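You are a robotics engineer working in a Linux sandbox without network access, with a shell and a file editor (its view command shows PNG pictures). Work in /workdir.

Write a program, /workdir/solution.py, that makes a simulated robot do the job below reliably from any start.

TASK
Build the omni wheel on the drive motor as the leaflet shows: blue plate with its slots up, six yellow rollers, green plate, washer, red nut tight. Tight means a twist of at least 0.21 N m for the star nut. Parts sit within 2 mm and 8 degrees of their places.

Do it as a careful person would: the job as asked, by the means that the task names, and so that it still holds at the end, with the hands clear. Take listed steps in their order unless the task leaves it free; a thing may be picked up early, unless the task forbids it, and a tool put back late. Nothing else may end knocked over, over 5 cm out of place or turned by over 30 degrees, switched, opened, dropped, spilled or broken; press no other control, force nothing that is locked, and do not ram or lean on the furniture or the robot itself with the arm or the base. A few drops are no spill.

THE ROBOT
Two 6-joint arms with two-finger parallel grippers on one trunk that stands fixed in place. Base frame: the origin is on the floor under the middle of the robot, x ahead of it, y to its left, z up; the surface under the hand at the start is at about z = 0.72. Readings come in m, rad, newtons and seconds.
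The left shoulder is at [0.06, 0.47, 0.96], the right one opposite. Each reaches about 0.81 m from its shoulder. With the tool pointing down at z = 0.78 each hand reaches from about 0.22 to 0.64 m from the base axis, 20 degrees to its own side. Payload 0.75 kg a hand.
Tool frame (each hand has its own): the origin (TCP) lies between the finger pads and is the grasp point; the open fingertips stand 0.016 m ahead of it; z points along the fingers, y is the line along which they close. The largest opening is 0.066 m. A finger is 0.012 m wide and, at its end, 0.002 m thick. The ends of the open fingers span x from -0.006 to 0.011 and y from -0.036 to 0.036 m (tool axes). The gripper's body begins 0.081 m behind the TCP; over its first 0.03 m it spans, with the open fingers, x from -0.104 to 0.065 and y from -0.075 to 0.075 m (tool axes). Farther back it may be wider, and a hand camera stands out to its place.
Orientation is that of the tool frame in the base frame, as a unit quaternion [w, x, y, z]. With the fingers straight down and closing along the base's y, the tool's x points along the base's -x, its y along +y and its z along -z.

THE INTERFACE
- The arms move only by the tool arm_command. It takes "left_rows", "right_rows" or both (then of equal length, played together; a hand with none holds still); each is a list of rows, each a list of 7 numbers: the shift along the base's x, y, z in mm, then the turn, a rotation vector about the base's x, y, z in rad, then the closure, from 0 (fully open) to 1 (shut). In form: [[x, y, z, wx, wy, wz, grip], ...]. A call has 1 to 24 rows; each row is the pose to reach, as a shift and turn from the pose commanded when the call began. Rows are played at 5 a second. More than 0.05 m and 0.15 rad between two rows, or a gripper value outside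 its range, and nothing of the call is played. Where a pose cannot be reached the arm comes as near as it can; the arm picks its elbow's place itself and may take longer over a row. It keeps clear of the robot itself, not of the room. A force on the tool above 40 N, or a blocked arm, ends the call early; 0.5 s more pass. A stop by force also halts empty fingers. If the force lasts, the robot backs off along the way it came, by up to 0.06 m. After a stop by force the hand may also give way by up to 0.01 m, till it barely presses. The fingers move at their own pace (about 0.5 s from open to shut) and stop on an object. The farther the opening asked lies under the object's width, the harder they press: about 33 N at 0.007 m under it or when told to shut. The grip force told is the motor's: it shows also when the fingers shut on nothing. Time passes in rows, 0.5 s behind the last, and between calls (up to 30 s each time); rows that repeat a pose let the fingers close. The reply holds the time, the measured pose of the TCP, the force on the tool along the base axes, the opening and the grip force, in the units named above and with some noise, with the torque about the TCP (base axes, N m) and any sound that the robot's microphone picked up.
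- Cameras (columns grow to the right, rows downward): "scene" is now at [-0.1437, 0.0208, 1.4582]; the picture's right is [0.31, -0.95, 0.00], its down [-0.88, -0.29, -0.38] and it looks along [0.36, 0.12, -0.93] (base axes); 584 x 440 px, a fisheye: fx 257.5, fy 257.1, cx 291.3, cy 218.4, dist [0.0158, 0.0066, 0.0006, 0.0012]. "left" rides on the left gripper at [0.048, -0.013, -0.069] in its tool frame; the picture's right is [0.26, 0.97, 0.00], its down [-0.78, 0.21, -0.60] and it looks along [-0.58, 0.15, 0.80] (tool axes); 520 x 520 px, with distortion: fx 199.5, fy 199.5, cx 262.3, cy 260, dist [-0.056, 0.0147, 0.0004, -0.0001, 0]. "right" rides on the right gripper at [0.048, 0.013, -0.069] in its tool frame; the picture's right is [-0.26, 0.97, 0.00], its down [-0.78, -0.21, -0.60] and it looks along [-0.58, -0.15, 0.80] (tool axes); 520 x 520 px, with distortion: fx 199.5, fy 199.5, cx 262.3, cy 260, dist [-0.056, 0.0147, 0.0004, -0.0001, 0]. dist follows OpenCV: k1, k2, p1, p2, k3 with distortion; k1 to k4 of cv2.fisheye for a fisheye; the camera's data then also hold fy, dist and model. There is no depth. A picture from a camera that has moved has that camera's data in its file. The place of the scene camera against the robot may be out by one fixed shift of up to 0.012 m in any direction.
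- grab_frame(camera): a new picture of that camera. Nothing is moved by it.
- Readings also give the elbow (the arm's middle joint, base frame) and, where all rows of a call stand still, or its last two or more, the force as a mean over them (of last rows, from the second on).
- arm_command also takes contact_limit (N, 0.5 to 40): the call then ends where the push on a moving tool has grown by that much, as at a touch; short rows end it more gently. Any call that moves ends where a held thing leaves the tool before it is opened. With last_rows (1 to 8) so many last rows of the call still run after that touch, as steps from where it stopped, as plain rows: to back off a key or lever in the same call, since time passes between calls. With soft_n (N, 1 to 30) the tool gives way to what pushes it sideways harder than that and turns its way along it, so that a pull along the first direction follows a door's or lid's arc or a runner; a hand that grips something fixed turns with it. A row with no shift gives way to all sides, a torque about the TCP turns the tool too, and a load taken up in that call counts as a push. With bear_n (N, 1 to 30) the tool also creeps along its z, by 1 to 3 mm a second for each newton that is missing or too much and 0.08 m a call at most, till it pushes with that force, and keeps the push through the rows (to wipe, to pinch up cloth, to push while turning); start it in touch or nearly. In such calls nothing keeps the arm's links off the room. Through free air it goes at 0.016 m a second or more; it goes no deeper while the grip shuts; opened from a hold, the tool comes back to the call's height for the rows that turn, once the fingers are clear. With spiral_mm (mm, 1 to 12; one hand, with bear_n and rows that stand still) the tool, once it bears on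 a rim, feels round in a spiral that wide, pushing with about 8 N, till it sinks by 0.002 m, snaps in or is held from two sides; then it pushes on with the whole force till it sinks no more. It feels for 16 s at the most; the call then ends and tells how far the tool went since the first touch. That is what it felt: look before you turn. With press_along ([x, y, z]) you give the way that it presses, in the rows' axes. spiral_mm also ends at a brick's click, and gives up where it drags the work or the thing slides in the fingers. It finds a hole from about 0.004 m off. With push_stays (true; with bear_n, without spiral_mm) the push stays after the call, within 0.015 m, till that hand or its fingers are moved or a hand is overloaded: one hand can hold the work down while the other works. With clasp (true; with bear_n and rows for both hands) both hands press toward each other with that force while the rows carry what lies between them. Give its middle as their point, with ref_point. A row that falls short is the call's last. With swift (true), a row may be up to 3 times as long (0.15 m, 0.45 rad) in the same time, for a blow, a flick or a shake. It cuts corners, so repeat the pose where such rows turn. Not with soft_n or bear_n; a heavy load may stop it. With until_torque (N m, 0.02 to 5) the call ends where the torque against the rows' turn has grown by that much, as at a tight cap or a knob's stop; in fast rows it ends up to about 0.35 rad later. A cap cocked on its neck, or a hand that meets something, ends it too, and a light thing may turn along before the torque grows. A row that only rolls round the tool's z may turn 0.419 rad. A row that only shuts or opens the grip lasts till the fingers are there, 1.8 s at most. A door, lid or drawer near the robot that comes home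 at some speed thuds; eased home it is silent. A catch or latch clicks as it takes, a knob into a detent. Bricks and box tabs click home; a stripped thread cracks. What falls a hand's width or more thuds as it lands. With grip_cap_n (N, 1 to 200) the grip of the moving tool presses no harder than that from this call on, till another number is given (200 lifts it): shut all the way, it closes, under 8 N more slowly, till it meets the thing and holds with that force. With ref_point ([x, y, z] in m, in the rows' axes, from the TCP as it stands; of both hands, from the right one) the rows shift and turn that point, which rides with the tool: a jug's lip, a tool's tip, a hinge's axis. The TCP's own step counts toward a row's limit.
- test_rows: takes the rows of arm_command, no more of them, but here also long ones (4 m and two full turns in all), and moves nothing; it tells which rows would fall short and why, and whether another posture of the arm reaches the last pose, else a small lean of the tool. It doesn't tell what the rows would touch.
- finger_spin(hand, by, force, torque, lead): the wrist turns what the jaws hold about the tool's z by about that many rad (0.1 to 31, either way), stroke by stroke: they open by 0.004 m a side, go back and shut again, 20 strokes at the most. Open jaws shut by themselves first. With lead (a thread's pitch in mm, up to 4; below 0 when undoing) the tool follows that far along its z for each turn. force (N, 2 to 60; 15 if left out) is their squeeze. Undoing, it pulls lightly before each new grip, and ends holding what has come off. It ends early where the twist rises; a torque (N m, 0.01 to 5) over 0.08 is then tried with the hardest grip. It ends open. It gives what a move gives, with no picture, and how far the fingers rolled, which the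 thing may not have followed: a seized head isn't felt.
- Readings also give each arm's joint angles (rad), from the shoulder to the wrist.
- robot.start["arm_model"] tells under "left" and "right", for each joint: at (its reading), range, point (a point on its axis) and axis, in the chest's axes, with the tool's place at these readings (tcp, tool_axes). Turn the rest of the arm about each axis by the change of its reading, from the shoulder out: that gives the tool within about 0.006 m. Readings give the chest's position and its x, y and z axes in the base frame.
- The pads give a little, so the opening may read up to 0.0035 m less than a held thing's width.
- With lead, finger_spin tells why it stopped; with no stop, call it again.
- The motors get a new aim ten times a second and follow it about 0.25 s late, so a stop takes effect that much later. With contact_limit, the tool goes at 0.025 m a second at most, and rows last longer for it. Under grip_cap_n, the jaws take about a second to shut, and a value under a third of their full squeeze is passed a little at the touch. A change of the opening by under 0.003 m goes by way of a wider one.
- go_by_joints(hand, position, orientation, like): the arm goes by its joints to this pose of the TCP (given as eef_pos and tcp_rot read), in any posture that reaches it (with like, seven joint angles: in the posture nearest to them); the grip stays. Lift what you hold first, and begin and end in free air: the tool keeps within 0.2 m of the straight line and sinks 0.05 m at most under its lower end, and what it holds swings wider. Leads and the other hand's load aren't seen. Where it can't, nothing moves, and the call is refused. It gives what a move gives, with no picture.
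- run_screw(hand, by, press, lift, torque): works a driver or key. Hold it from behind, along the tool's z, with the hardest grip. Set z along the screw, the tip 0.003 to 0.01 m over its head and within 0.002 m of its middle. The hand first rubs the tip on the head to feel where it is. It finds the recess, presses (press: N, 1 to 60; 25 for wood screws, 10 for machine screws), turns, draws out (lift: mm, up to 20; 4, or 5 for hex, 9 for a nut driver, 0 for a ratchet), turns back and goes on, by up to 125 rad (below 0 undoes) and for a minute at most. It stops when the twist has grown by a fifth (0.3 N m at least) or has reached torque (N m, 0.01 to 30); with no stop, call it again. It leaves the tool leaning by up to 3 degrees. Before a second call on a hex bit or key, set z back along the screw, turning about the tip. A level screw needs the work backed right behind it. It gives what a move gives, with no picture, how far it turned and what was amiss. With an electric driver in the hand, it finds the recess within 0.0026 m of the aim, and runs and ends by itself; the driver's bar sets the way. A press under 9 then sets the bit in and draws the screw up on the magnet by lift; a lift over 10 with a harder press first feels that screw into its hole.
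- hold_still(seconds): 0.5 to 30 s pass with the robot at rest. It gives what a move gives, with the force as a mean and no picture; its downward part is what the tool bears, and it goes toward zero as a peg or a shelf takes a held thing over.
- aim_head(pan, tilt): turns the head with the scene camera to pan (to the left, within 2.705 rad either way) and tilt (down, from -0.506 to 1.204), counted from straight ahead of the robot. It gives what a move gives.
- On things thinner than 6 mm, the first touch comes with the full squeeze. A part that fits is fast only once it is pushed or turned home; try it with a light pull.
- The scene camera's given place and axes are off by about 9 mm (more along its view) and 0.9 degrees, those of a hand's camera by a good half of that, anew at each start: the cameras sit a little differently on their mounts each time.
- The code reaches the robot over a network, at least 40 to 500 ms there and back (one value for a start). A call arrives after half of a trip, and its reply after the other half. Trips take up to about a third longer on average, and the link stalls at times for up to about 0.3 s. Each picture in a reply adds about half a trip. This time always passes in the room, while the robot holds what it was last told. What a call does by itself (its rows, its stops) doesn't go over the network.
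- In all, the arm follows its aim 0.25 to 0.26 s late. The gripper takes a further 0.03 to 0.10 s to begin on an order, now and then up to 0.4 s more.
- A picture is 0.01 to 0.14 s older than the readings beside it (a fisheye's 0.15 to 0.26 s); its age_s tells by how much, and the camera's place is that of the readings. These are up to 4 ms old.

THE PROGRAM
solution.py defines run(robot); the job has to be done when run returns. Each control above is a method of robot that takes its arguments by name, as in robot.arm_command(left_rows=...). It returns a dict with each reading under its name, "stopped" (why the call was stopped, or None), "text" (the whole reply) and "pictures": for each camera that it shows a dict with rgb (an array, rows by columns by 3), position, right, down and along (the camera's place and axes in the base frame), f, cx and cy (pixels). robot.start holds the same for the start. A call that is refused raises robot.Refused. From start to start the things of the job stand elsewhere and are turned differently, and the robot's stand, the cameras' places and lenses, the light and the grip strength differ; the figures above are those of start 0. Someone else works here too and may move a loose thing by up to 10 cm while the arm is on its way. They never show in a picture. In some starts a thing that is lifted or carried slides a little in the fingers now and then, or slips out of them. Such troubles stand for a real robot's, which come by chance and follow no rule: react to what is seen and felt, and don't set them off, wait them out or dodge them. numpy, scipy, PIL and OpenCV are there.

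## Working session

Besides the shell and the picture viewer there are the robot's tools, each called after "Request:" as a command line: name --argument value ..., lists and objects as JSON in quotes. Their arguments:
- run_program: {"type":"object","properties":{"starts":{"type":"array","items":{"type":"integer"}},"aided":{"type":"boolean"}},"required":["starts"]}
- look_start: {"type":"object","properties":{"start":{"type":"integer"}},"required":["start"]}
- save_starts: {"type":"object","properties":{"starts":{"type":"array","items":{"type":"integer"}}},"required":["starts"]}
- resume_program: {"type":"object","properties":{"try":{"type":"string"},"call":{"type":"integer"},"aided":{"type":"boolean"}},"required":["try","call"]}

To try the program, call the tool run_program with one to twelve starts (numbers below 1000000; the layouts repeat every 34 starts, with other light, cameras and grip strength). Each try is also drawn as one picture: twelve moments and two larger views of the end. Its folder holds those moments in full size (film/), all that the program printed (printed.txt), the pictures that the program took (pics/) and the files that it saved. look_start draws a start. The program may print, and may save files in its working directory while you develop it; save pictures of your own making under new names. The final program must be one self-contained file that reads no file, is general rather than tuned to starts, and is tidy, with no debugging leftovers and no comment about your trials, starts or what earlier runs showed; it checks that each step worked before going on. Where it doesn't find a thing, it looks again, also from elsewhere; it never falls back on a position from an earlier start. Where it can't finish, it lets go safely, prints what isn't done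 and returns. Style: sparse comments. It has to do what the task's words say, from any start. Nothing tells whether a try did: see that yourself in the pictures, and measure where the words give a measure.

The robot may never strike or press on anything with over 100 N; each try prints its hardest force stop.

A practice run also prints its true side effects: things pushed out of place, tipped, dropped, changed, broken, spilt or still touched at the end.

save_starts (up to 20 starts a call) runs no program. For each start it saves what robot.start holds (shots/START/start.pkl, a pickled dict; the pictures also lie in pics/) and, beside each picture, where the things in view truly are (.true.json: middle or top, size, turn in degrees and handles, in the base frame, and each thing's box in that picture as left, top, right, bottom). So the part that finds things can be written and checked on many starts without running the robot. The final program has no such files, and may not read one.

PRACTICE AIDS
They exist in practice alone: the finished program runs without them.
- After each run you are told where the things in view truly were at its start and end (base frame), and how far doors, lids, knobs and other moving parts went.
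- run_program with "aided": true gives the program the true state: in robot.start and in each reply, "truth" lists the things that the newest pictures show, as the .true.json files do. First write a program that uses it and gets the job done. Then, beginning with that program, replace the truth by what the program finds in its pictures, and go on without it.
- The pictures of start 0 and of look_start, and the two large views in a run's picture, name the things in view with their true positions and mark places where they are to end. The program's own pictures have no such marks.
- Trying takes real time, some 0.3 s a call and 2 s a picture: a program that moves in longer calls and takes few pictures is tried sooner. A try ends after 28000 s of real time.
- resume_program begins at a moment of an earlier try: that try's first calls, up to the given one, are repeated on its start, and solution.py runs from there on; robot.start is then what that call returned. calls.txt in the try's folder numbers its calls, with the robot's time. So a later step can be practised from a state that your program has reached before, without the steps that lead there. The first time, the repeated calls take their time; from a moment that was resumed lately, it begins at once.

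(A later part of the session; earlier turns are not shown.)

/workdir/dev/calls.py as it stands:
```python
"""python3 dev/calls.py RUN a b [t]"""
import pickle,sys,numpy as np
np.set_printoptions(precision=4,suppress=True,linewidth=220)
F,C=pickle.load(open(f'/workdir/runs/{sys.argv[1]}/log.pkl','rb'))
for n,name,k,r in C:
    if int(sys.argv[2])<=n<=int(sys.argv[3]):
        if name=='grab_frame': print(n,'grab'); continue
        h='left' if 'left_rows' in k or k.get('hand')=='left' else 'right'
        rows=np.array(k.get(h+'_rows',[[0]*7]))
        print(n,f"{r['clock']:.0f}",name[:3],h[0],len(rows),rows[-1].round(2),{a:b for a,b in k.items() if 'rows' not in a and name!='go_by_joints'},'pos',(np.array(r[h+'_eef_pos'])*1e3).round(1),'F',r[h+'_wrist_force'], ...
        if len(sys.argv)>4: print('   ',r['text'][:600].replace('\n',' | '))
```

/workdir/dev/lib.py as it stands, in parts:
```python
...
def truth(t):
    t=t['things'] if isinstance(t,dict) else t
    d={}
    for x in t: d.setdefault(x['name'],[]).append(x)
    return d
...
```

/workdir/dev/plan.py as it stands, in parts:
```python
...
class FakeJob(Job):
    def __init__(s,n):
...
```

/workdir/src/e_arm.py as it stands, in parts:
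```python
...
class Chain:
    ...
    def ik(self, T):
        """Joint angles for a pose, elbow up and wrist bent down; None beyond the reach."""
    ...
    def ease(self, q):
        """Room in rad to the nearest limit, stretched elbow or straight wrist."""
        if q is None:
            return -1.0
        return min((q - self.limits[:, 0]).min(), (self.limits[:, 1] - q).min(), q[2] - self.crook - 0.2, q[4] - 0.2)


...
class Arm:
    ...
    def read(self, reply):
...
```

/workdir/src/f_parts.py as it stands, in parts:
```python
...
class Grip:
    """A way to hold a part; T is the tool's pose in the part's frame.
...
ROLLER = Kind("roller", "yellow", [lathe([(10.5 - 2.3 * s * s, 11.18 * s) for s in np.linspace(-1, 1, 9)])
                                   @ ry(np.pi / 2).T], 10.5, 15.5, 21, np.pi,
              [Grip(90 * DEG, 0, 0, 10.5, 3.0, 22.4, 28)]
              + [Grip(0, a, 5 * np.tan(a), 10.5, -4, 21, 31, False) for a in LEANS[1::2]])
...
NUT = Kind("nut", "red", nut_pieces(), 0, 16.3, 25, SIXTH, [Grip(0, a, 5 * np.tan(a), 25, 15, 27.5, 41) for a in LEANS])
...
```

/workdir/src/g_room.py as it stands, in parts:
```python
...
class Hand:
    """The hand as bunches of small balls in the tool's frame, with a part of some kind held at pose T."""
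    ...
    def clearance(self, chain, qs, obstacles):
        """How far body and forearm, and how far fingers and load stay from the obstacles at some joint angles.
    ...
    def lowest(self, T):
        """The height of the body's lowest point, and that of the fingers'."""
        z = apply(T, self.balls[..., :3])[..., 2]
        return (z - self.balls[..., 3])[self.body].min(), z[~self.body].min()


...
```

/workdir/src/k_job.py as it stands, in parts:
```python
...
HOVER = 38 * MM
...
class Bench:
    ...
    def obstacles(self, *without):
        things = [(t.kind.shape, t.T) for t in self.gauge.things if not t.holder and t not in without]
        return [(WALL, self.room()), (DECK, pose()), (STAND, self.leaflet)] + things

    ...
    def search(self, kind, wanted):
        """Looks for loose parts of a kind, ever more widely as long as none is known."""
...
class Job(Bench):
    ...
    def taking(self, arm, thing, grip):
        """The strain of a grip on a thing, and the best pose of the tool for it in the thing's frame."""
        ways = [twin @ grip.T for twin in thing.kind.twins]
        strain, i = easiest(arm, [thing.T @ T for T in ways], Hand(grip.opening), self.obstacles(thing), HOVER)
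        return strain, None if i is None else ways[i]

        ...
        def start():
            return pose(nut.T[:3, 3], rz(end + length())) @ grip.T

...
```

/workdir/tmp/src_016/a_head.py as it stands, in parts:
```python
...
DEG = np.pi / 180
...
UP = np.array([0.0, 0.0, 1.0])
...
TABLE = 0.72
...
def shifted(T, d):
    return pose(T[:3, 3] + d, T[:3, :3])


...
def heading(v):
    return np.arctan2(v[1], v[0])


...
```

```bash
cd /workdir && for r in runs/01[3-9]_start*; do grep -H "STOPPED\|SOUND\|trouble" $r/log.txt | grep -v "anew\|doesn't go down\|File\|torque against" | sed 's/runs.//; s/.log.txt//' | cut -c1-170; done | awk -F: '{c[$1]++; if (c[$1]<=7) print}' | head -90
```

```text
013_start0:  55    98 trouble the motor can't be made out
013_start18:  49    89 trouble the arm doesn't come to its aim
013_start31:  33    55 STOPPED stopped in row 11 (right hand): the held thing left the tool; the commanded pose is now the measured one
013_start31:  33    55 trouble stopped in row 11 (right hand): the held thing left the tool; the commanded pose is now the measured one
016_start0:  78   150 trouble the grip on the roller failed
016_start0: 122   216 trouble the roller doesn't sit right
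016_start0: 142   257 trouble the grip on the roller failed
016_start0: 219   372 trouble the roller is out of reach
016_start0: 220   374 trouble the roller is out of reach
016_start0: 221   376 trouble the roller is out of reach
016_start0: 222   378 trouble the roller is out of reach
016_start22: 185   364 trouble no roller is to be seen
016_start22: 227   475 trouble the roller is no longer where it was
016_start22: 285   623 trouble no roller is to be seen
016_start22: 340   764 trouble no roller is to be seen
016_start22: 382   875 trouble the roller is no longer where it was
016_start22: 440  1022 trouble no roller is to be seen
016_start22: 495  1157 trouble no roller is to be seen
016_start29:  94   171 trouble the grip on the roller failed
016_start29: 116   200 trouble the grip on the roller failed
016_start29: 163   274 trouble the grip on the roller failed
016_start29: 168   282 trouble the roller is no longer where it was
016_start29: 195   319 trouble the grip on the roller failed
016_start29: 228   365 trouble the roller doesn't sit right
016_start6: 229   420 trouble no roller is to be seen
016_start6: 349   678 trouble no roller is to be seen
016_start6: 404   813 trouble no roller is to be seen
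016_start6: 452   931 trouble the roller is no longer where it was
016_start6: 510  1067 trouble no roller is to be seen
016_start6: 565  1199 trouble no roller is to be seen
016_start6: 612  1322 trouble the roller is no longer where it was
017_start0: 214   461 trouble the roller is no longer where it was
017_start0: 245   506 trouble the arm doesn't come to its aim
017_start0: 256   524 trouble the roller is no longer where it was
017_start0: 288   568 trouble the arm doesn't come to its aim
017_start0: 294   579 trouble the roller is no longer where it was
017_start0: 436   852 trouble the grip on the green plate failed
017_start0: 460   882 trouble the grip on the green plate failed
017_start22:  80   174 trouble the arm doesn't come to its aim
017_start22:  87   210 trouble the roller is no longer where it was
017_start22:  90   218 STOPPED stopped in row 20 (left hand): the force on the tool passed its limit at 53 N (the readings are from after the stop); the commanded pose is
017_start22:  90   218 trouble stopped in row 20 (left hand): the force on the tool passed its limit at 53 N (the readings are from after the stop); the commanded pose is
017_start22:  92   220 STOPPED stopped in row 3 (left hand): the force on the tool passed its limit at 50 N (the readings are from after the stop); the commanded pose is 
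017_start22:  92   220 trouble stopped in row 3 (left hand): the force on the tool passed its limit at 50 N (the readings are from after the stop); the commanded pose is 
017_start22:  95   226 STOPPED stopped in row 3 (left hand): the force on the tool passed its limit at 48 N (the readings are from after the stop); the commanded pose is 
017_start29:  96   191 trouble the grip on the roller failed
017_start29: 115   226 trouble the arm doesn't come to its aim
017_start29: 126   246 STOPPED stopped in row 5 (left hand): the force on the tool passed its limit at 40 N (the readings are from after the stop); the commanded pose is 
017_start29: 126   246 trouble stopped in row 5 (left hand): the force on the tool passed its limit at 40 N (the readings are from after the stop); the commanded pose is 
017_start29: 167   324 trouble the roller is no longer where it was
017_start29: 185   354 trouble the grip on the roller failed
017_start29: 266   515 trouble the grip on the roller failed
017_start6: 284   572 trouble the rows must be a list of 1 to 24 entries
017_start6: 419   777 trouble the roller is not where it was set down
017_start6: 550   968 trouble the roller is no longer where it was
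017_start6: 707  1193 trouble the roller can't be made out in the hand
017_start6: 725  1215 trouble the arm doesn't come to its aim
019_start0: 129   226 trouble the roller is no longer where it was
019_start0: 248   403 trouble the roller is out of reach
019_start0: 269   447 trouble the arm is held up
019_start0: 469   831 STOPPED stopped in row 21 (left hand): the torque grew by the amount asked; the commanded pose is now the measured one
019_start0: 503   920 trouble the grip on the nut failed
019_start0: 505   924 trouble out of reach
019_start0: 509   930 trouble the nut is no longer where it was
019_start10:  81   158 trouble the arm is held up
019_start10:  90   169 trouble the arm is held up
019_start10: 119   216 trouble the arm doesn't come to its aim
019_start10: 131   238 trouble the arm is held up
019_start10: 147   259 trouble the grip on the roller failed
019_start10: 156   272 trouble the arm is held up
019_start10: 170   291 trouble the arm is held up
019_start12:  45    91 trouble the arm doesn't come to its aim
019_start12:  90   169 trouble the roller is no longer where it was
019_start12: 101   189 trouble the arm is held up
019_start12: 147   264 trouble the arm is held up
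019_start12: 175   306 trouble the arm is held up
019_start12: 187   324 trouble the arm is held up
019_start12: 204   348 trouble the grip on the roller failed
019_start18: 493   998 STOPPED stopped in row 6 (left hand): the torque grew by the amount asked; the commanded pose is now the measured one
019_start18: 499  1010 STOPPED stopped in row 10 (left hand): the held thing left the tool; the commanded pose is now the measured one
019_start22: 232   389 trouble the grip on the roller failed
019_start29: 297   480 trouble the blue plate can't be made out
019_start29: 301   486 trouble the blue plate can't be made out
019_start29: 304   492 trouble the blue plate can't be made out
019_start31: 233   367 trouble out of reach
019_start31: 306   482 trouble the blue plate can't be made out
019_start31: 414   641 STOPPED stopped in row 3 (right hand): the force on the tool passed its limit at 41 N (the readings are from after the stop); the commanded pose is
019_start31: 414   641 trouble stopped in row 3 (right hand): the force on the tool passed its limit at 41 N (the readings are from after the stop); the commanded pose is
019_start31: 613  1082 STOPPED stopped in row 20 (right hand): the held thing left the tool; the commanded pose is now the measured one
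019_start31: 621  1102 STOPPED stopped in row 5 (right hand): the torque grew by the amount asked; the commanded pose is now the measured one
```

```bash
cd /workdir && python3 - <<'E'
import glob,re,numpy as np
for d in sorted(glob.glob('runs/01[679]_start*')):
    prev=None
    for l in open(d+'/log.txt'):
        w=l.split()
        if len(w)>2 and w[2]=='closed': prev=None; k=0
        if len(w)>2 and w[2]=='held':
            v=np.array(eval(re.search(r'\[[^\]]*\]',l).group(0))); kind=re.search(r'\] (\w+)',l).group(1)
            dv=v-(prev if prev is not None else 0)
            if np.abs(dv[:3]).max()>2.6 or np.abs(dv[3:]).max()>7: print(d[5:],w[0],kind,'look',k,dv.round(1))
            prev=v; k+=1
E
python3 dev/calls.py 013_start31 28 34 | cut -c1-230
```

```text
016_start0 103 roller look 0 [-1.1 -0.1  4.2 -0.8  1.8 -0.2]
017_start6 289 roller look 6 [ 1.3 -0.1  3.1 -1.1  0.9 -2.4]
017_start6 483 roller look 0 [-1.1  0.2  3.4  0.6  1.6 -0.5]
019_start0 337 washer look 0 [-4.2 -0.5 -0.  -2.2  1.4  0.8]
019_start12 59 blue look 0 [-6.6  0.9  0.4 -4.1 10.  -1.3]
019_start12 61 blue look 1 [ 1.1  1.   3.2  3.3 -1.8  0.5]
019_start12 118 roller look 0 [ 4.2  1.2  0.2  1.1 -0.5 -1.1]
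019_start18 36 blue look 1 [ 1.9 -0.4  3.7 -1.1 -1.   0.3]
019_start18 206 roller look 0 [-5.1 -0.2 -0.6 -0.7  0.8  0.8]
019_start22 247 roller look 0 [ 0.1  0.5  3.6  1.2 -1.3 -0.1]
019_start22 341 washer look 5 [-2.7 -0.6 10.6 -1.5 37.4  0.9]
019_start22 344 washer look 6 [-5.1  1.4  2.9 -1.3 19.4  4.4]
019_start22 347 washer look 7 [  2.5  -0.4  -6.8  -2.5 -22.1   0.7]
019_start31 122 roller look 0 [ 2.9  0.2  0.3  0.9 -1.7  0. ]
019_start31 233 roller look 1 [-1.1  0.4  4.  -0.3  3.8  0.2]
019_start31 477 nut look 1 [-0.3  0.3  2.9  0.3 -1.   0.3]
019_start6 113 blue look 1 [ 0.4 -0.1  4.9 -0.2 -2.6 -0.6]
019_start6 224 blue look 1 [ 0.1 -0.1  2.8  0.  -2.1  0.6]
019_start6 375 roller look 1 [-1.3 -0.3  3.2 -1.4  2.7 -1.2]
019_start6 431 green look 1 [ 2.3 -0.2  2.7 -1.6 -2.2 -2.4]
019_start6 487 washer look 4 [-3.1 -0.3  1.7 -0.8 12.2  0.1]
28 46 arm r 3 [-0.67  7.67 -1.11  0.    0.    0.    0.15] {} pos [ 349.1 -147.1  757. ] F [-3.7, -4.0, 2.1] T [0.03, -0.07, 0.07] open 0.0559 0.1 
29 47 arm r 2 [ 5.6  -3.41 -0.49  0.    0.    0.    0.15] {} pos [ 350.3 -147.   756. ] F [-4.2, -4.0, 1.9] T [0.04, -0.04, -0.1] open 0.0559 0.0 
30 49 arm r 2 [0. 0. 0. 0. 0. 0. 1.] {} pos [ 352.  -147.6  755.7] F [-0.2, 0.1, 2.4] T [-0.09, 0.06, 0.05] open 0.045 21.2 
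31 51 arm r 6 [ 1.61  2.89 47.75  0.01 -0.01 -0.    1.  ] {} pos [ 352.5 -146.6  792.9] F [1.1, 2.2, -4.1] T [0.01, 0.04, -0.01] open 0.045 20.9 
32 grab
33 55 arm r 17 [ 94.35 112.76  75.78   0.02   0.05  -1.57   1.  ] {} pos [403.  -89.2 858.2] F [3.4, 3.6, 0.2] T [-0.05, 0.03, -0.04] open 0.0 16.6 stopped in row 11 (right hand): the held thing left the tool
```

```bash
cd /workdir && cat > dev/hard.py <<'E'
exec(open('/workdir/dev/plan.py').read().split("if __name__")[0])
for n in map(int,sys.argv[1:]):
    job=FakeJob.__new__(FakeJob); job.__init__(n); M=job.motor.T
    def best(t): return min((job.taking(a,t,g)[0],a.name[0],i) for a in job.arms for i,g in enumerate(t.kind.grips))
    print(n,'motor',M[:2,3],'leaflet',((job.leaflet-M)[:2,3]*1e3).round())
    for t in job.loose:
        if (t.T-M)[0,3]<-0.06 or best(t)[0]<8: continue
        print('  ',t.kind.name,((t.T-M)[:3,3]*1e3).round(),round(heading(t.T[:3,0])/DEG),best(t),[round(np.linalg.norm((t.T[:3,3]-a.true.shoulder)[:2]),3) for a in job.arms], 'near',[(u.kind.name[0],((u.T-t.T)[:2,3]*1e3).round().tolist()) for u in job.loose if u is not t and np.linalg.norm((u.T-t.T)[:2,3])<0.08])
        rows=[]
        for a in job.arms:
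            for gi,g in enumerate(t.kind.grips):
                hand=Hand(g.opening); obs=job.obstacles(t)
                for w in t.kind.twins:
                    T=t.T@w@g.T; lean=np.arccos(np.clip(-T[2,2],-1,1))
                    if lean>1.15: continue
                    q=a.true.ik(T); e=a.chain.ease(q)
                    if e<-0.15: continue
                    e2=a.chain.ease(a.true.ik(shifted(T,HOVER*UP)))
                    body,tips=hand.lowest(T)
                    cl=[(min(*[c.min() for c in hand.clearance(a.true,[q],[o])[:2]]),k) for k,o in enumerate(obs)]
                    c,k=min(cl); nm=['wall','deck','stand','motor'][k] if k<4 else 'part'
                    rows.append((min(c*20,e,e2+0.05,(tips-TABLE)*100+0.1,(body-TABLE-0.017)*20),f"{a.name[0]}{gi} lean {lean/DEG:.0f} ease {e:.2f}/{e2:.2f} clear {c*1e3:.1f} {nm} tips {(tips-TABLE)*1e3:.1f} body {(body-TABLE)*1e3:.0f} q {q.round(2)}"))
        for r in sorted(rows,reverse=True)[:3]: print('      ',r[1])
E
(python3 dev/hard.py 1 21 5 25 > tmp/h1.txt &  python3 dev/hard.py 23 30 26 > tmp/h2.txt; wait); cat tmp/h1.txt tmp/h2.txt
```

```text
1 motor [0.5   0.015] leaflet [ 88. 293.]
   roller [61.  9. 13.] -175 (inf, 'l', 0) [np.float64(0.671), np.float64(0.703)] near []
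       r2 lean 40 ease -0.02/0.06 clear -1.8 motor tips -0.6 body 34 q [0.67 1.24 0.68 0.57 0.67 0.33]
       r2 lean 47 ease -0.00/0.09 clear -1.3 motor tips -1.9 body 19 q [0.64 1.22 0.79 0.87 0.6  0.07]
       r2 lean 34 ease -0.09/-0.01 clear -5.3 motor tips 1.0 body 48 q [0.7  1.31 0.49 0.32 0.83 0.53]
21 motor [ 0.45  -0.035] leaflet [ 92. 288.]
   roller [45. 25. 18.] -161 (inf, 'l', 0) [np.float64(0.648), np.float64(0.633)] near [('n', [78.0, 10.0])]
       r1 lean 30 ease 0.01/0.07 clear -0.3 motor tips 6.0 body 58 q [ 0.66  1.21  0.67  0.55  1.15 -3.02]
       r0 lean 52 ease -0.01/0.08 clear 1.1 motor tips 16.0 body 21 q [ 0.55  1.24  0.78  1.02  1.15 -1.82]
       r1 lean 23 ease -0.03/0.04 clear 1.5 motor tips 7.8 body 71 q [ 0.7   1.25  0.54  0.39  1.23 -2.89]
   nut [123.  35.   0.] 80 (inf, 'l', 0) [np.float64(0.696), np.float64(0.696)] near [('r', [-78.0, -10.0])]
       r8 lean 45 ease -0.05/0.04 clear 1.7 wall tips 15.0 body 33 q [ 0.59  1.27  0.64  0.79  0.8  -1.25]
       r7 lean 40 ease -0.10/-0.01 clear 0.5 wall tips 15.0 body 41 q [ 0.61  1.32  0.49  0.62  0.9  -1.08]
       r7 lean 40 ease 0.05/0.13 clear -18.1 stand tips 15.0 body 41 q [ 0.83  1.17  0.8  -0.55  0.61  0.84]
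5 motor [0.5   0.015] leaflet [ 91. 293.]
   nut [102. -35.   0.] -172 (inf, 'l', 0) [np.float64(0.731), np.float64(0.704)] near []
       r8 lean 45 ease -0.00/0.08 clear 18.0 motor tips 15.0 body 33 q [ 0.57  1.23  0.73  0.74  0.64 -1.1 ]
       r7 lean 40 ease -0.05/0.03 clear 18.7 motor tips 15.0 body 41 q [ 0.59  1.27  0.59  0.56  0.76 -0.91]
       r7 lean 40 ease -0.09/-0.01 clear -0.8 motor tips 15.0 body 41 q [ 0.81  1.31  0.5  -0.57  0.83  0.95]
25 motor [ 0.45  -0.035] leaflet [ 91. 281.]
   roller [ 39. -26.  18.] 52 (inf, 'l', 0) [np.float64(0.683), np.float64(0.593)] near []
       r0 lean 0 ease 0.05/0.11 clear 6.1 motor tips 21.0 body 97 q [ 0.77  1.17  0.62 -0.    1.35 -1.71]
       r0 lean 8 ease 0.07/0.13 clear 0.9 motor tips 20.3 body 100 q [ 0.82  1.15  0.67 -0.14  1.31 -1.63]
       r0 lean 8 ease 0.01/0.07 clear 5.2 motor tips 20.3 body 90 q [ 0.72  1.21  0.54  0.13  1.41 -1.78]
23 motor [0.45  0.065] leaflet [ 81. 297.]
   roller [121. -13.  10.] 85 (inf, 'l', 0) [np.float64(0.66), np.float64(0.731)] near [('r', [-5.0, 40.0])]
       l0 lean 23 ease -0.02/0.05 clear 5.0 motor tips 10.9 body 63 q [-0.76  1.24  0.55  0.28  1.05 -0.78]
       l2 lean 27 ease 0.14/0.21 clear -3.0 motor tips -0.2 body 56 q [-0.68  1.08  0.93 -0.03  0.66  1.05]
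       r4 lean 45 ease -0.09/0.01 clear 14.8 motor tips -0.2 body 24 q [ 0.74  1.31  0.59  0.45  0.53 -1.2 ]
   roller [116.  27.  10.] 104 (inf, 'l', 0) [np.float64(0.632), np.float64(0.756)] near [('r', [5.0, -40.0])]
       l1 lean 15 ease -0.09/-0.02 clear -4.2 stand tips 1.7 body 75 q [-0.72  1.31  0.41  0.22  1.27  0.56]
       l1 lean 23 ease 0.03/0.10 clear -4.9 motor tips -0.2 body 63 q [-0.75  1.19  0.68  0.37  1.08  0.43]
       l0 lean 30 ease 0.11/0.19 clear -13.0 stand tips 10.2 body 51 q [-0.79  1.11  0.87  0.55  0.95 -1.31]
30 motor [0.45  0.165] leaflet [ 91. 290.]
   green plate [ 143. -168.    0.] 51 (inf, 'l', 0) [np.float64(0.713), np.float64(0.709)] near []
       r24 lean 45 ease 0.06/0.14 clear 21.5 wall tips 6.0 body 24 q [ 0.68  1.17  0.89  0.45  0.35 -0.58]
       r26 lean 45 ease 0.05/0.14 clear 22.7 part tips 6.0 body 24 q [ 0.77  1.17  0.88 -0.47  0.36  0.6 ]
       l25 lean 45 ease 0.04/0.13 clear 20.1 part tips 6.0 body 24 q [-0.69  1.18  0.86 -0.34  0.35  0.44]
26 motor [0.45  0.165] leaflet [ 74. 294.]
   roller [98. 15. 10.] -129 (inf, 'l', 0) [np.float64(0.568), np.float64(0.813)] near []
       l1 lean 0 ease 0.17/0.24 clear 2.6 stand tips 6.0 body 82 q [-0.54  1.05  0.91  0.    1.18  1.71]
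       l2 lean 18 ease 0.03/0.10 clear 5.2 stand tips 3.8 body 64 q [-0.63  1.19  0.65  0.29  1.42 -1.57]
       l3 lean 30 ease 0.01/0.09 clear 0.6 motor tips 3.8 body 47 q [-0.71  1.21  0.68  0.51  1.42 -1.68]
```

```bash
cd /workdir && python3 - <<'E'
exec(open('/workdir/dev/lib.py').read())
s=pickle.load(open('shots/1/start.pkl','rb')); print(np.array(s['arm_model']['right']['range']))
import collections
c=collections.Counter()
for n in range(34):
    for f in glob.glob(f'/workdir/shots/{n}/pics/000_scene.true.json'):
        for k,v in truth(json.load(open(f))).items():
            for t in v:
                if t.get('tilt',0)>3 and k!='wheel leaflet': c[(n,k,t['tilt'])]+=1
print(c)
E
cat > dev/hard2.py <<'E'
exec(open('/workdir/dev/plan.py').read().split("if __name__")[0])
ROLLER.grips=[ROLLER.grips[0]]+[Grip(d*DEG,a*DEG,4*np.tan(a*DEG),10.5,-3,21,28+abs(d)/10,False) for a in (0,12,23,33,42,50) for d in (0,-15,15,-30,30)]
NUT.grips=[Grip(d*DEG,a*DEG,4*np.tan(a*DEG),25,17,27.5,41,False) for a in (40,45,50,54) for d in (0,-15,15,30)]
for n in map(int,sys.argv[1:]):
    job=FakeJob.__new__(FakeJob); job.__init__(n); M=job.motor.T
    for t in job.loose:
        if (t.T-M)[0,3]<0.03 or t.kind not in (ROLLER,NUT) or abs((t.T-M)[1,3])>0.05: continue
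        print(n,t.kind.name,((t.T-M)[:3,3]*1e3).round(),round(heading(t.T[:3,0])/DEG))
        rows=[]
        for a in job.arms:
            for gi,g in enumerate(t.kind.grips):
                hand=Hand(g.opening); obs=job.obstacles(t)
                for w in t.kind.twins:
                    T=t.T@w@g.T; lean=np.arccos(np.clip(-T[2,2],-1,1))
                    if lean>1.0: continue
                    q=a.true.ik(T); e=a.chain.ease(q)
                    if e<-0.02: continue
                    q2=a.true.ik(shifted(T,HOVER*UP)); e2=a.chain.ease(q2)
                    if e2<0: continue
                    body,tips=hand.lowest(T)
                    cl=[(min(*[c.min() for c in hand.clearance(a.true,[q,q2],[o])[:2]]),k) for k,o in enumerate(obs)]
                    c,k=min(cl); nm=['wall','deck','stand','motor'][k] if k<4 else 'part'
                    rows.append((min(c*15,e,(tips-TABLE)*100+0.05,(body-TABLE-0.012)*20),f"{a.name[0]}{gi} (a{(gi-1)//5},d{(gi-1)%5}) lean {lean/DEG:.0f} ease {e:.2f}/{e2:.2f} clear {c*1e3:.1f} {nm} tips {(tips-TABLE)*1e3:.1f} body {(body-TABLE)*1e3:.0f} q {q.round(2)}"))
        for r in sorted(rows,reverse=True)[:3]: print('      ',r[1])
E
(python3 dev/hard2.py 1 21  > tmp/h1.txt &  python3 dev/hard2.py 23 5 > tmp/h2.txt; wait); cat tmp/h1.txt tmp/h2.txt
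```

```text
[[-3.0543  3.0543]
 [-1.8151  1.2217]
 [ 0.      0.    ]
 [ 0.0349  3.1067]
 [-3.0543  3.0543]
 [-1.8326  2.1991]
 [-3.0543  3.0543]]
Counter({(0, 'wheel roller', 11): 1, (1, 'wheel roller', 30): 1, (4, 'wheel roller', 79): 1, (4, 'wheel roller', 169): 1, (6, 'wheel roller', 124): 1, (8, 'wheel roller', 7): 1, (10, 'wheel roller', 157): 1, (11, 'wheel roller', 140): 1, (11, 'wheel roller', 26): 1, (12, 'wheel roller', 169): 1, (13, 'wheel roller', 122): 1, (14, 'wheel roller', 5): 1, (15, 'wheel roller', 56): 1, (17, 'wheel roller', 32): 1, (19, 'wheel roller', 18): 1, (19, 'wheel roller', 34): 1, (19, 'wheel roller', 79): 1, (20, 'wheel roller', 17): 1, (20, 'wheel roller', 27): 1, (20, 'wheel roller', 30): 1, (23, 'wheel roller', 11): 1, (26, 'wheel roller', 84): 1, (27, 'wheel roller', 156): 1, (27, 'wheel roller', 111): 1, (29, 'wheel roller', 101): 1, (29, 'wheel roller', 73): 1, (31, 'wheel roller', 58): 1, (32, 'wheel roller', 21): 1, (33, 'wheel roller', 11): 1, (33, 'wheel roller', 4): 1})
1 roller [61.  9. 13.] -175
       r11 (a2,d0) lean 49 ease 0.07/0.16 clear -2.3 part tips -0.2 body 17 q [ 0.67  1.15  0.96  1.    0.4  -0.07]
       r13 (a2,d2) lean 55 ease 0.06/0.15 clear -2.1 motor tips -0.8 body 10 q [ 0.65  1.16  0.99  1.33  0.44 -0.64]
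       r11 (a2,d0) lean 43 ease 0.06/0.15 clear -3.9 motor tips 1.1 body 31 q [0.7  1.16 0.88 0.57 0.45 0.32]
21 roller [45. 25. 18.] -161
       r1 (a0,d0) lean 30 ease 0.02/0.07 clear 1.3 motor tips 7.6 body 58 q [ 0.66  1.2   0.67  0.55  1.15 -3.02]
       r2 (a0,d1) lean 30 ease 0.02/0.09 clear 0.6 motor tips 6.9 body 58 q [ 0.66  1.21  0.66  0.55  1.15 -2.75]
       r3 (a0,d2) lean 30 ease 0.02/0.02 clear 0.6 motor tips 6.9 body 57 q [0.65 1.2  0.67 0.55 1.15 3.  ]
21 nut [123.  35.   0.] 80
       r3 (a0,d2) lean 40 ease 0.11/0.19 clear 7.6 motor tips 17.0 body 43 q [ 0.71  1.11  0.92  0.25  0.44 -0.35]
       r5 (a0,d4) lean 45 ease 0.09/0.17 clear 5.1 motor tips 17.0 body 35 q [ 0.64  1.13  0.91  0.77  0.5  -1.07]
       r1 (a0,d0) lean 40 ease 0.06/0.14 clear 6.9 motor tips 17.0 body 43 q [ 0.65  1.16  0.81  0.55  0.61 -0.85]
23 roller [121. -13.  10.] 85
       l9 (a1,d3) lean 26 ease 0.12/0.20 clear 7.6 part tips 0.3 body 58 q [-0.72  1.1   0.89  0.14  0.72  1.42]
       l10 (a1,d4) lean 23 ease 0.08/0.15 clear 2.6 motor tips 2.8 body 58 q [-0.71  1.14  0.77  0.08  0.82  0.41]
       l8 (a1,d2) lean 21 ease 0.05/0.12 clear 2.4 motor tips 2.8 body 61 q [-0.69  1.17  0.71  0.01  0.89  0.73]
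23 roller [116.  27.  10.] 104
       l5 (a0,d4) lean 23 ease 0.03/0.10 clear 2.4 stand tips 0.6 body 63 q [-0.75  1.19  0.68  0.37  1.08 -0.09]
       l4 (a0,d3) lean 23 ease 0.04/0.11 clear -3.7 motor tips 0.6 body 64 q [-0.76  1.18  0.7   0.38  1.07  0.94]
       l3 (a0,d2) lean 23 ease 0.03/0.10 clear -4.2 motor tips 0.7 body 64 q [-0.75  1.19  0.68  0.37  1.08  0.17]
5 nut [102. -35.   0.] -172
       r5 (a0,d4) lean 45 ease 0.09/0.17 clear 16.4 motor tips 17.0 body 35 q [ 0.63  1.13  0.92  0.57  0.39 -0.75]
       r9 (a1,d3) lean 50 ease 0.08/0.12 clear 16.3 motor tips 17.0 body 26 q [ 0.63  1.11  1.    0.93  0.28 -1.11]
       r1 (a0,d0) lean 40 ease 0.06/0.13 clear 16.3 motor tips 17.0 body 43 q [ 0.64  1.17  0.8   0.37  0.53 -0.54]
```

```bash
cd /workdir && for s in 18 31 4 0; do grep "stroke\|STOPPED" runs/019_start$s/log.txt | tail -5 | cut -c1-170; done; python3 dev/calls.py 019_start31 611 622 | cut -c1-250
```

```text
 486   977 stroke 17 120 -120.0 height 0.58 0.027 [0.2, -0.08, 0.09] [-6.5, 5.3, -0.1]
 493   998 STOPPED stopped in row 6 (left hand): the torque grew by the amount asked; the commanded pose is now the measured one
 493   998 stroke 18 120 -80.0 height 0.19 0.0272 [0.14, 0.04, -0.16] [0.3, 0.6, 0.6]
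 499  1010 STOPPED stopped in row 10 (left hand): the held thing left the tool; the commanded pose is now the measured one
 499  1010 stroke 19 101 -17.8 height 0.05 0.0 [-0.03, -0.01, -0.04] [-3.2, 6.2, -0.1]
 607  1060 stroke 17 120 -119.5 height 0.39 0.0273 [-0.18, -0.03, 0.15] [-6.9, -9.3, 0.8]
 613  1082 STOPPED stopped in row 20 (right hand): the held thing left the tool; the commanded pose is now the measured one
 613  1082 stroke 18 121 -121.5 height -0.03 0.0 [-0.08, -0.04, -0.05] [3.1, 4.2, 0.7]
 621  1102 STOPPED stopped in row 5 (right hand): the torque grew by the amount asked; the commanded pose is now the measured one
 621  1102 stroke 19 124 -75.3 height -0.34 0.0276 [-0.21, -0.01, -0.14] [-1.0, -0.4, 3.6]
 523   981 strokes 1.0473836666989003 right 2 -28.28258040741959 132.0
 536  1008 STOPPED stopped in row 4 (right hand): the torque grew by the amount asked; the commanded pose is now the measured one
 536  1008 stroke 0 77 -74.4 height -0.48 0.0275 [0.03, -0.1, -0.26] [-0.3, 1.4, 1.6]
 543  1029 STOPPED stopped in row 21 (right hand): the held thing left the tool; the commanded pose is now the measured one
 543  1029 stroke 1 125 -122.9 height -0.39 0.0001 [0.01, 0.08, -0.12] [1.9, 2.1, 0.2]
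 525   969 stroke 0 73 -73.0 height 0.77 0.0271 [0.5, -0.09, 0.07] [5.1, -7.2, -1.9]
 532   987 STOPPED stopped in row 12 (left hand): the torque grew by the amount asked; the commanded pose is now the measured one
 532   987 stroke 1 120 -97.1 height 0.48 0.0272 [0.24, 0.11, -0.24] [3.7, -1.4, 3.4]
 538   997 STOPPED stopped in row 11 (left hand): the held thing left the tool; the commanded pose is now the measured one
 538   997 stroke 2 84 -20.0 height 0.11 0.0 [-0.08, -0.06, -0.03] [-1.5, 2.7, 0.1]
611 1068 arm r 2 [0. 0. 0. 0. 0. 0. 1.] {} pos [451.8 -36.1 865. ] F [-7.4, -4.8, -0.1] T [0.09, -0.31, -0.08] open 0.0271 20.9 
612 1078 arm r 24 [-2.79  2.71 -2.38  0.01  0.03 -1.13  1.  ] {'until_torque': 0.3} pos [453.  -36.4 863.5] F [-1.7, -3.4, -0.1] T [-0.05, 0.03, 0.59] open 0.0288 20.8 
613 1082 arm r 20 [-1.06 -1.04 -0.84  0.01  0.03 -0.98  1.  ] {'until_torque': 0.3} pos [468.9 -46.7 868.4] F [3.1, 4.2, 0.7] T [-0.08, -0.04, -0.05] open 0.0 11.9 stopped in row 20 (right hand): the held thing left the tool
614 1084 arm r 2 [0.   0.   0.   0.   0.   0.   0.38] {} pos [469.5 -46.9 868.5] F [-0.4, 0.0, 0.1] T [0.01, 0.03, 0.07] open 0.0413 0.1 
615 1089 arm r 18 [-12.86  33.3   13.92   0.02  -0.05   2.1    0.38] {} pos [453.  -13.1 886. ] F [-7.4, -6.4, -0.2] T [-0.01, -0.02, -0.08] open 0.0413 0.0 
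616 grab
617 1090 arm r 2 [ 0.22  2.77 15.88  0.01  0.02  0.09  0.38] {} pos [453.9  -9.1 901.7] F [-8.2, -6.9, -0.4] T [-0.06, -0.01, -0.05] open 0.0413 0.1 
618 1094 arm r 13 [ -1.77 -32.13 -37.17   0.     0.     0.     0.38] {} pos [450.5 -41.5 852. ] F [9.9, 7.9, -1.4] T [-0.1, 0.02, -0.04] open 0.0413 0.1 
619 1095 arm r 2 [0. 0. 0. 0. 0. 0. 1.] {} pos [452.5 -41.  851.9] F [6.4, 8.0, -0.2] T [0.09, -0.1, -0.13] open 0.0263 21.2 
620 1100 arm r 24 [-4.48  8.95 10.42  0.05  0.06 -1.13  1.  ] {'until_torque': 0.3} pos [444.1 -43.  850.8] F [1.0, -0.1, -0.2] T [-0.16, 0.25, 0.2] open 0.0262 21.5 
621 1102 arm r 21 [ -1.23   4.78 -11.92   0.     0.05  -1.03   1.  ] {'until_torque': 0.3} pos [445.6 -41.1 850.8] F [-1.0, -0.4, 3.6] T [-0.21, -0.01, -0.14] open 0.0276 20.7 stopped in row 5 (right hand): the torque grew by the amount
622 1104 arm r 2 [0.   0.   0.   0.   0.   0.   0.38] {} pos [445.4 -41.9 850.3] F [0.2, 0.5, 0.1] T [-0.01, 0.04, 0.06] open 0.0415 0.0 
```

```bash
cd /workdir && for s in 18 31 4 0; do grep " stroke " runs/019_start$s/log.txt | python3 -c "
import sys,re
L=[(re.search(r'height (\S+)',l).group(1),eval(re.search(r'\[[^\]]*\]',l).group(0))[2]) for l in sys.stdin]
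print(' '.join(f'{h}:{t}' for h,t in L))"; grep "strokes" runs/019_start$s/log.txt | head -1; done; grep "miss" runs/019_start18/log.txt | cut -c1-190 | sed -n '1,4p;16,19p'; grep "hardest\|grip" runs/019_start18/printed.txt | head -3
```

```text
7.88:0.11 7.26:0.1 6.76:0.03 6.36:0.13 6.06:0.07 5.59:0.09 5.38:0.07 4.84:0.07 4.17:0.11 3.9:0.11 3.48:0.07 3.07:0.08 2.66:0.1 2.28:0.12 1.87:0.07 1.39:0.13 0.94:0.06 0.58:0.09 0.19:-0.16 0.05:-0.04
 369   654 strokes 2.355976347837587 left 5 -108.91878159194935 132.0
7.27:0.1 7.09:0.12 6.57:0.09 6.14:0.07 5.75:0.06 5.32:0.08 4.82:0.17 4.4:0.12 4.07:0.14 3.58:0.11 3.24:0.1 2.77:0.11 2.33:0.08 2.01:0.08 1.58:0.08 1.14:0.09 0.69:0.11 0.39:0.15 -0.03:-0.05 -0.34:-0.14
 493   757 strokes 1.8080717132846773 right 3 -24.082373320695435 132.0
7.82:0.1 7.1:0.13 6.6:0.16 6.19:0.09 5.76:0.15 5.36:0.06 4.97:0.1 4.51:0.07 4.11:0.09 3.69:0.13 3.24:0.11 2.85:0.09 2.4:0.1 1.99:0.04 1.63:0.12 1.18:0.11 0.72:0.11 0.38:0.18 0.01:0.06 -0.48:-0.26 -0.39:-0.12
 393   652 strokes 1.009272279468906 right 2 -28.294404084906457 132.0
9.58:0.08 8.15:0.14 7.34:0.11 6.78:0.11 6.12:0.05 5.67:0.14 5.23:0.05 4.75:0.09 4.35:0.11 3.89:0.12 3.5:0.1 3.09:0.09 2.56:-0.13 2.07:0.16 1.65:0.13 1.18:0.13 0.66:0.13 0.77:0.07 0.48:-0.24 0.11:-0.03
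 381   622 strokes 2.6993458169804962 left 6 -109.72067479855401 132.0
 388   698 miss [-0.7, -0.3, 1.1, -0.2, -0.1, -1.6] nut@[453.5, 16.8, 849.8] yaw -50.3 tilt 0.3 | err [3.5, 1.8, -1.2] yaw -1.3 tilt 0
 394   713 miss [-1.9, -0.9, -0.6, -0.4, 0.3, 0.1] nut@[453.5, 16.9, 849.3] yaw -168.8 tilt 0.2 | err [3.5, 1.9, -0.7] yaw -0.8 tilt 0
 400   728 miss [-2.1, -1.0, -1.8, -0.7, 0.5, -0.3] nut@[453.5, 16.8, 848.9] yaw 70.4 tilt 0.1 | err [3.5, 1.8, -1.1] yaw -0.6 tilt 0
 406   743 miss [-2.2, -0.9, -0.9, -1.3, 1.0, -0.2] nut@[453.4, 16.8, 848.6] yaw -49.5 tilt 0.2 | err [3.4, 1.8, -0.4] yaw -1.5 tilt 0
 477   940 miss [1.1, 0.8, 0.9, -3.2, 2.7, -0.2] nut@[453.0, 16.6, 843.5] yaw -48.9 tilt 0.0 | err [3.0, 1.6, -0.5] yaw 0.1 tilt 0
 483   962 miss [1.3, 0.6, 1.1, -3.3, 2.8, -0.1] nut@[452.9, 16.7, 843.1] yaw -168.9 tilt 0.0 | err [2.9, 1.7, -0.9] yaw 0.1 tilt 0
 489   983 miss [1.8, 0.6, 1.7, -3.2, 3.0, -0.2] nut@[452.9, 16.7, 842.8] yaw 71.0 tilt 0.1 | err [2.9, 1.7, -1.2] yaw -0.0 tilt 0
 496  1002 miss [-3.2, 2.5, -14.9, -1.5, 6.2, 0.4] nut@[452.9, 16.8, 842.6] yaw -8.1 tilt 0.1 | err [2.9, 1.8, -0.4] yaw -0.1 tilt 0
```

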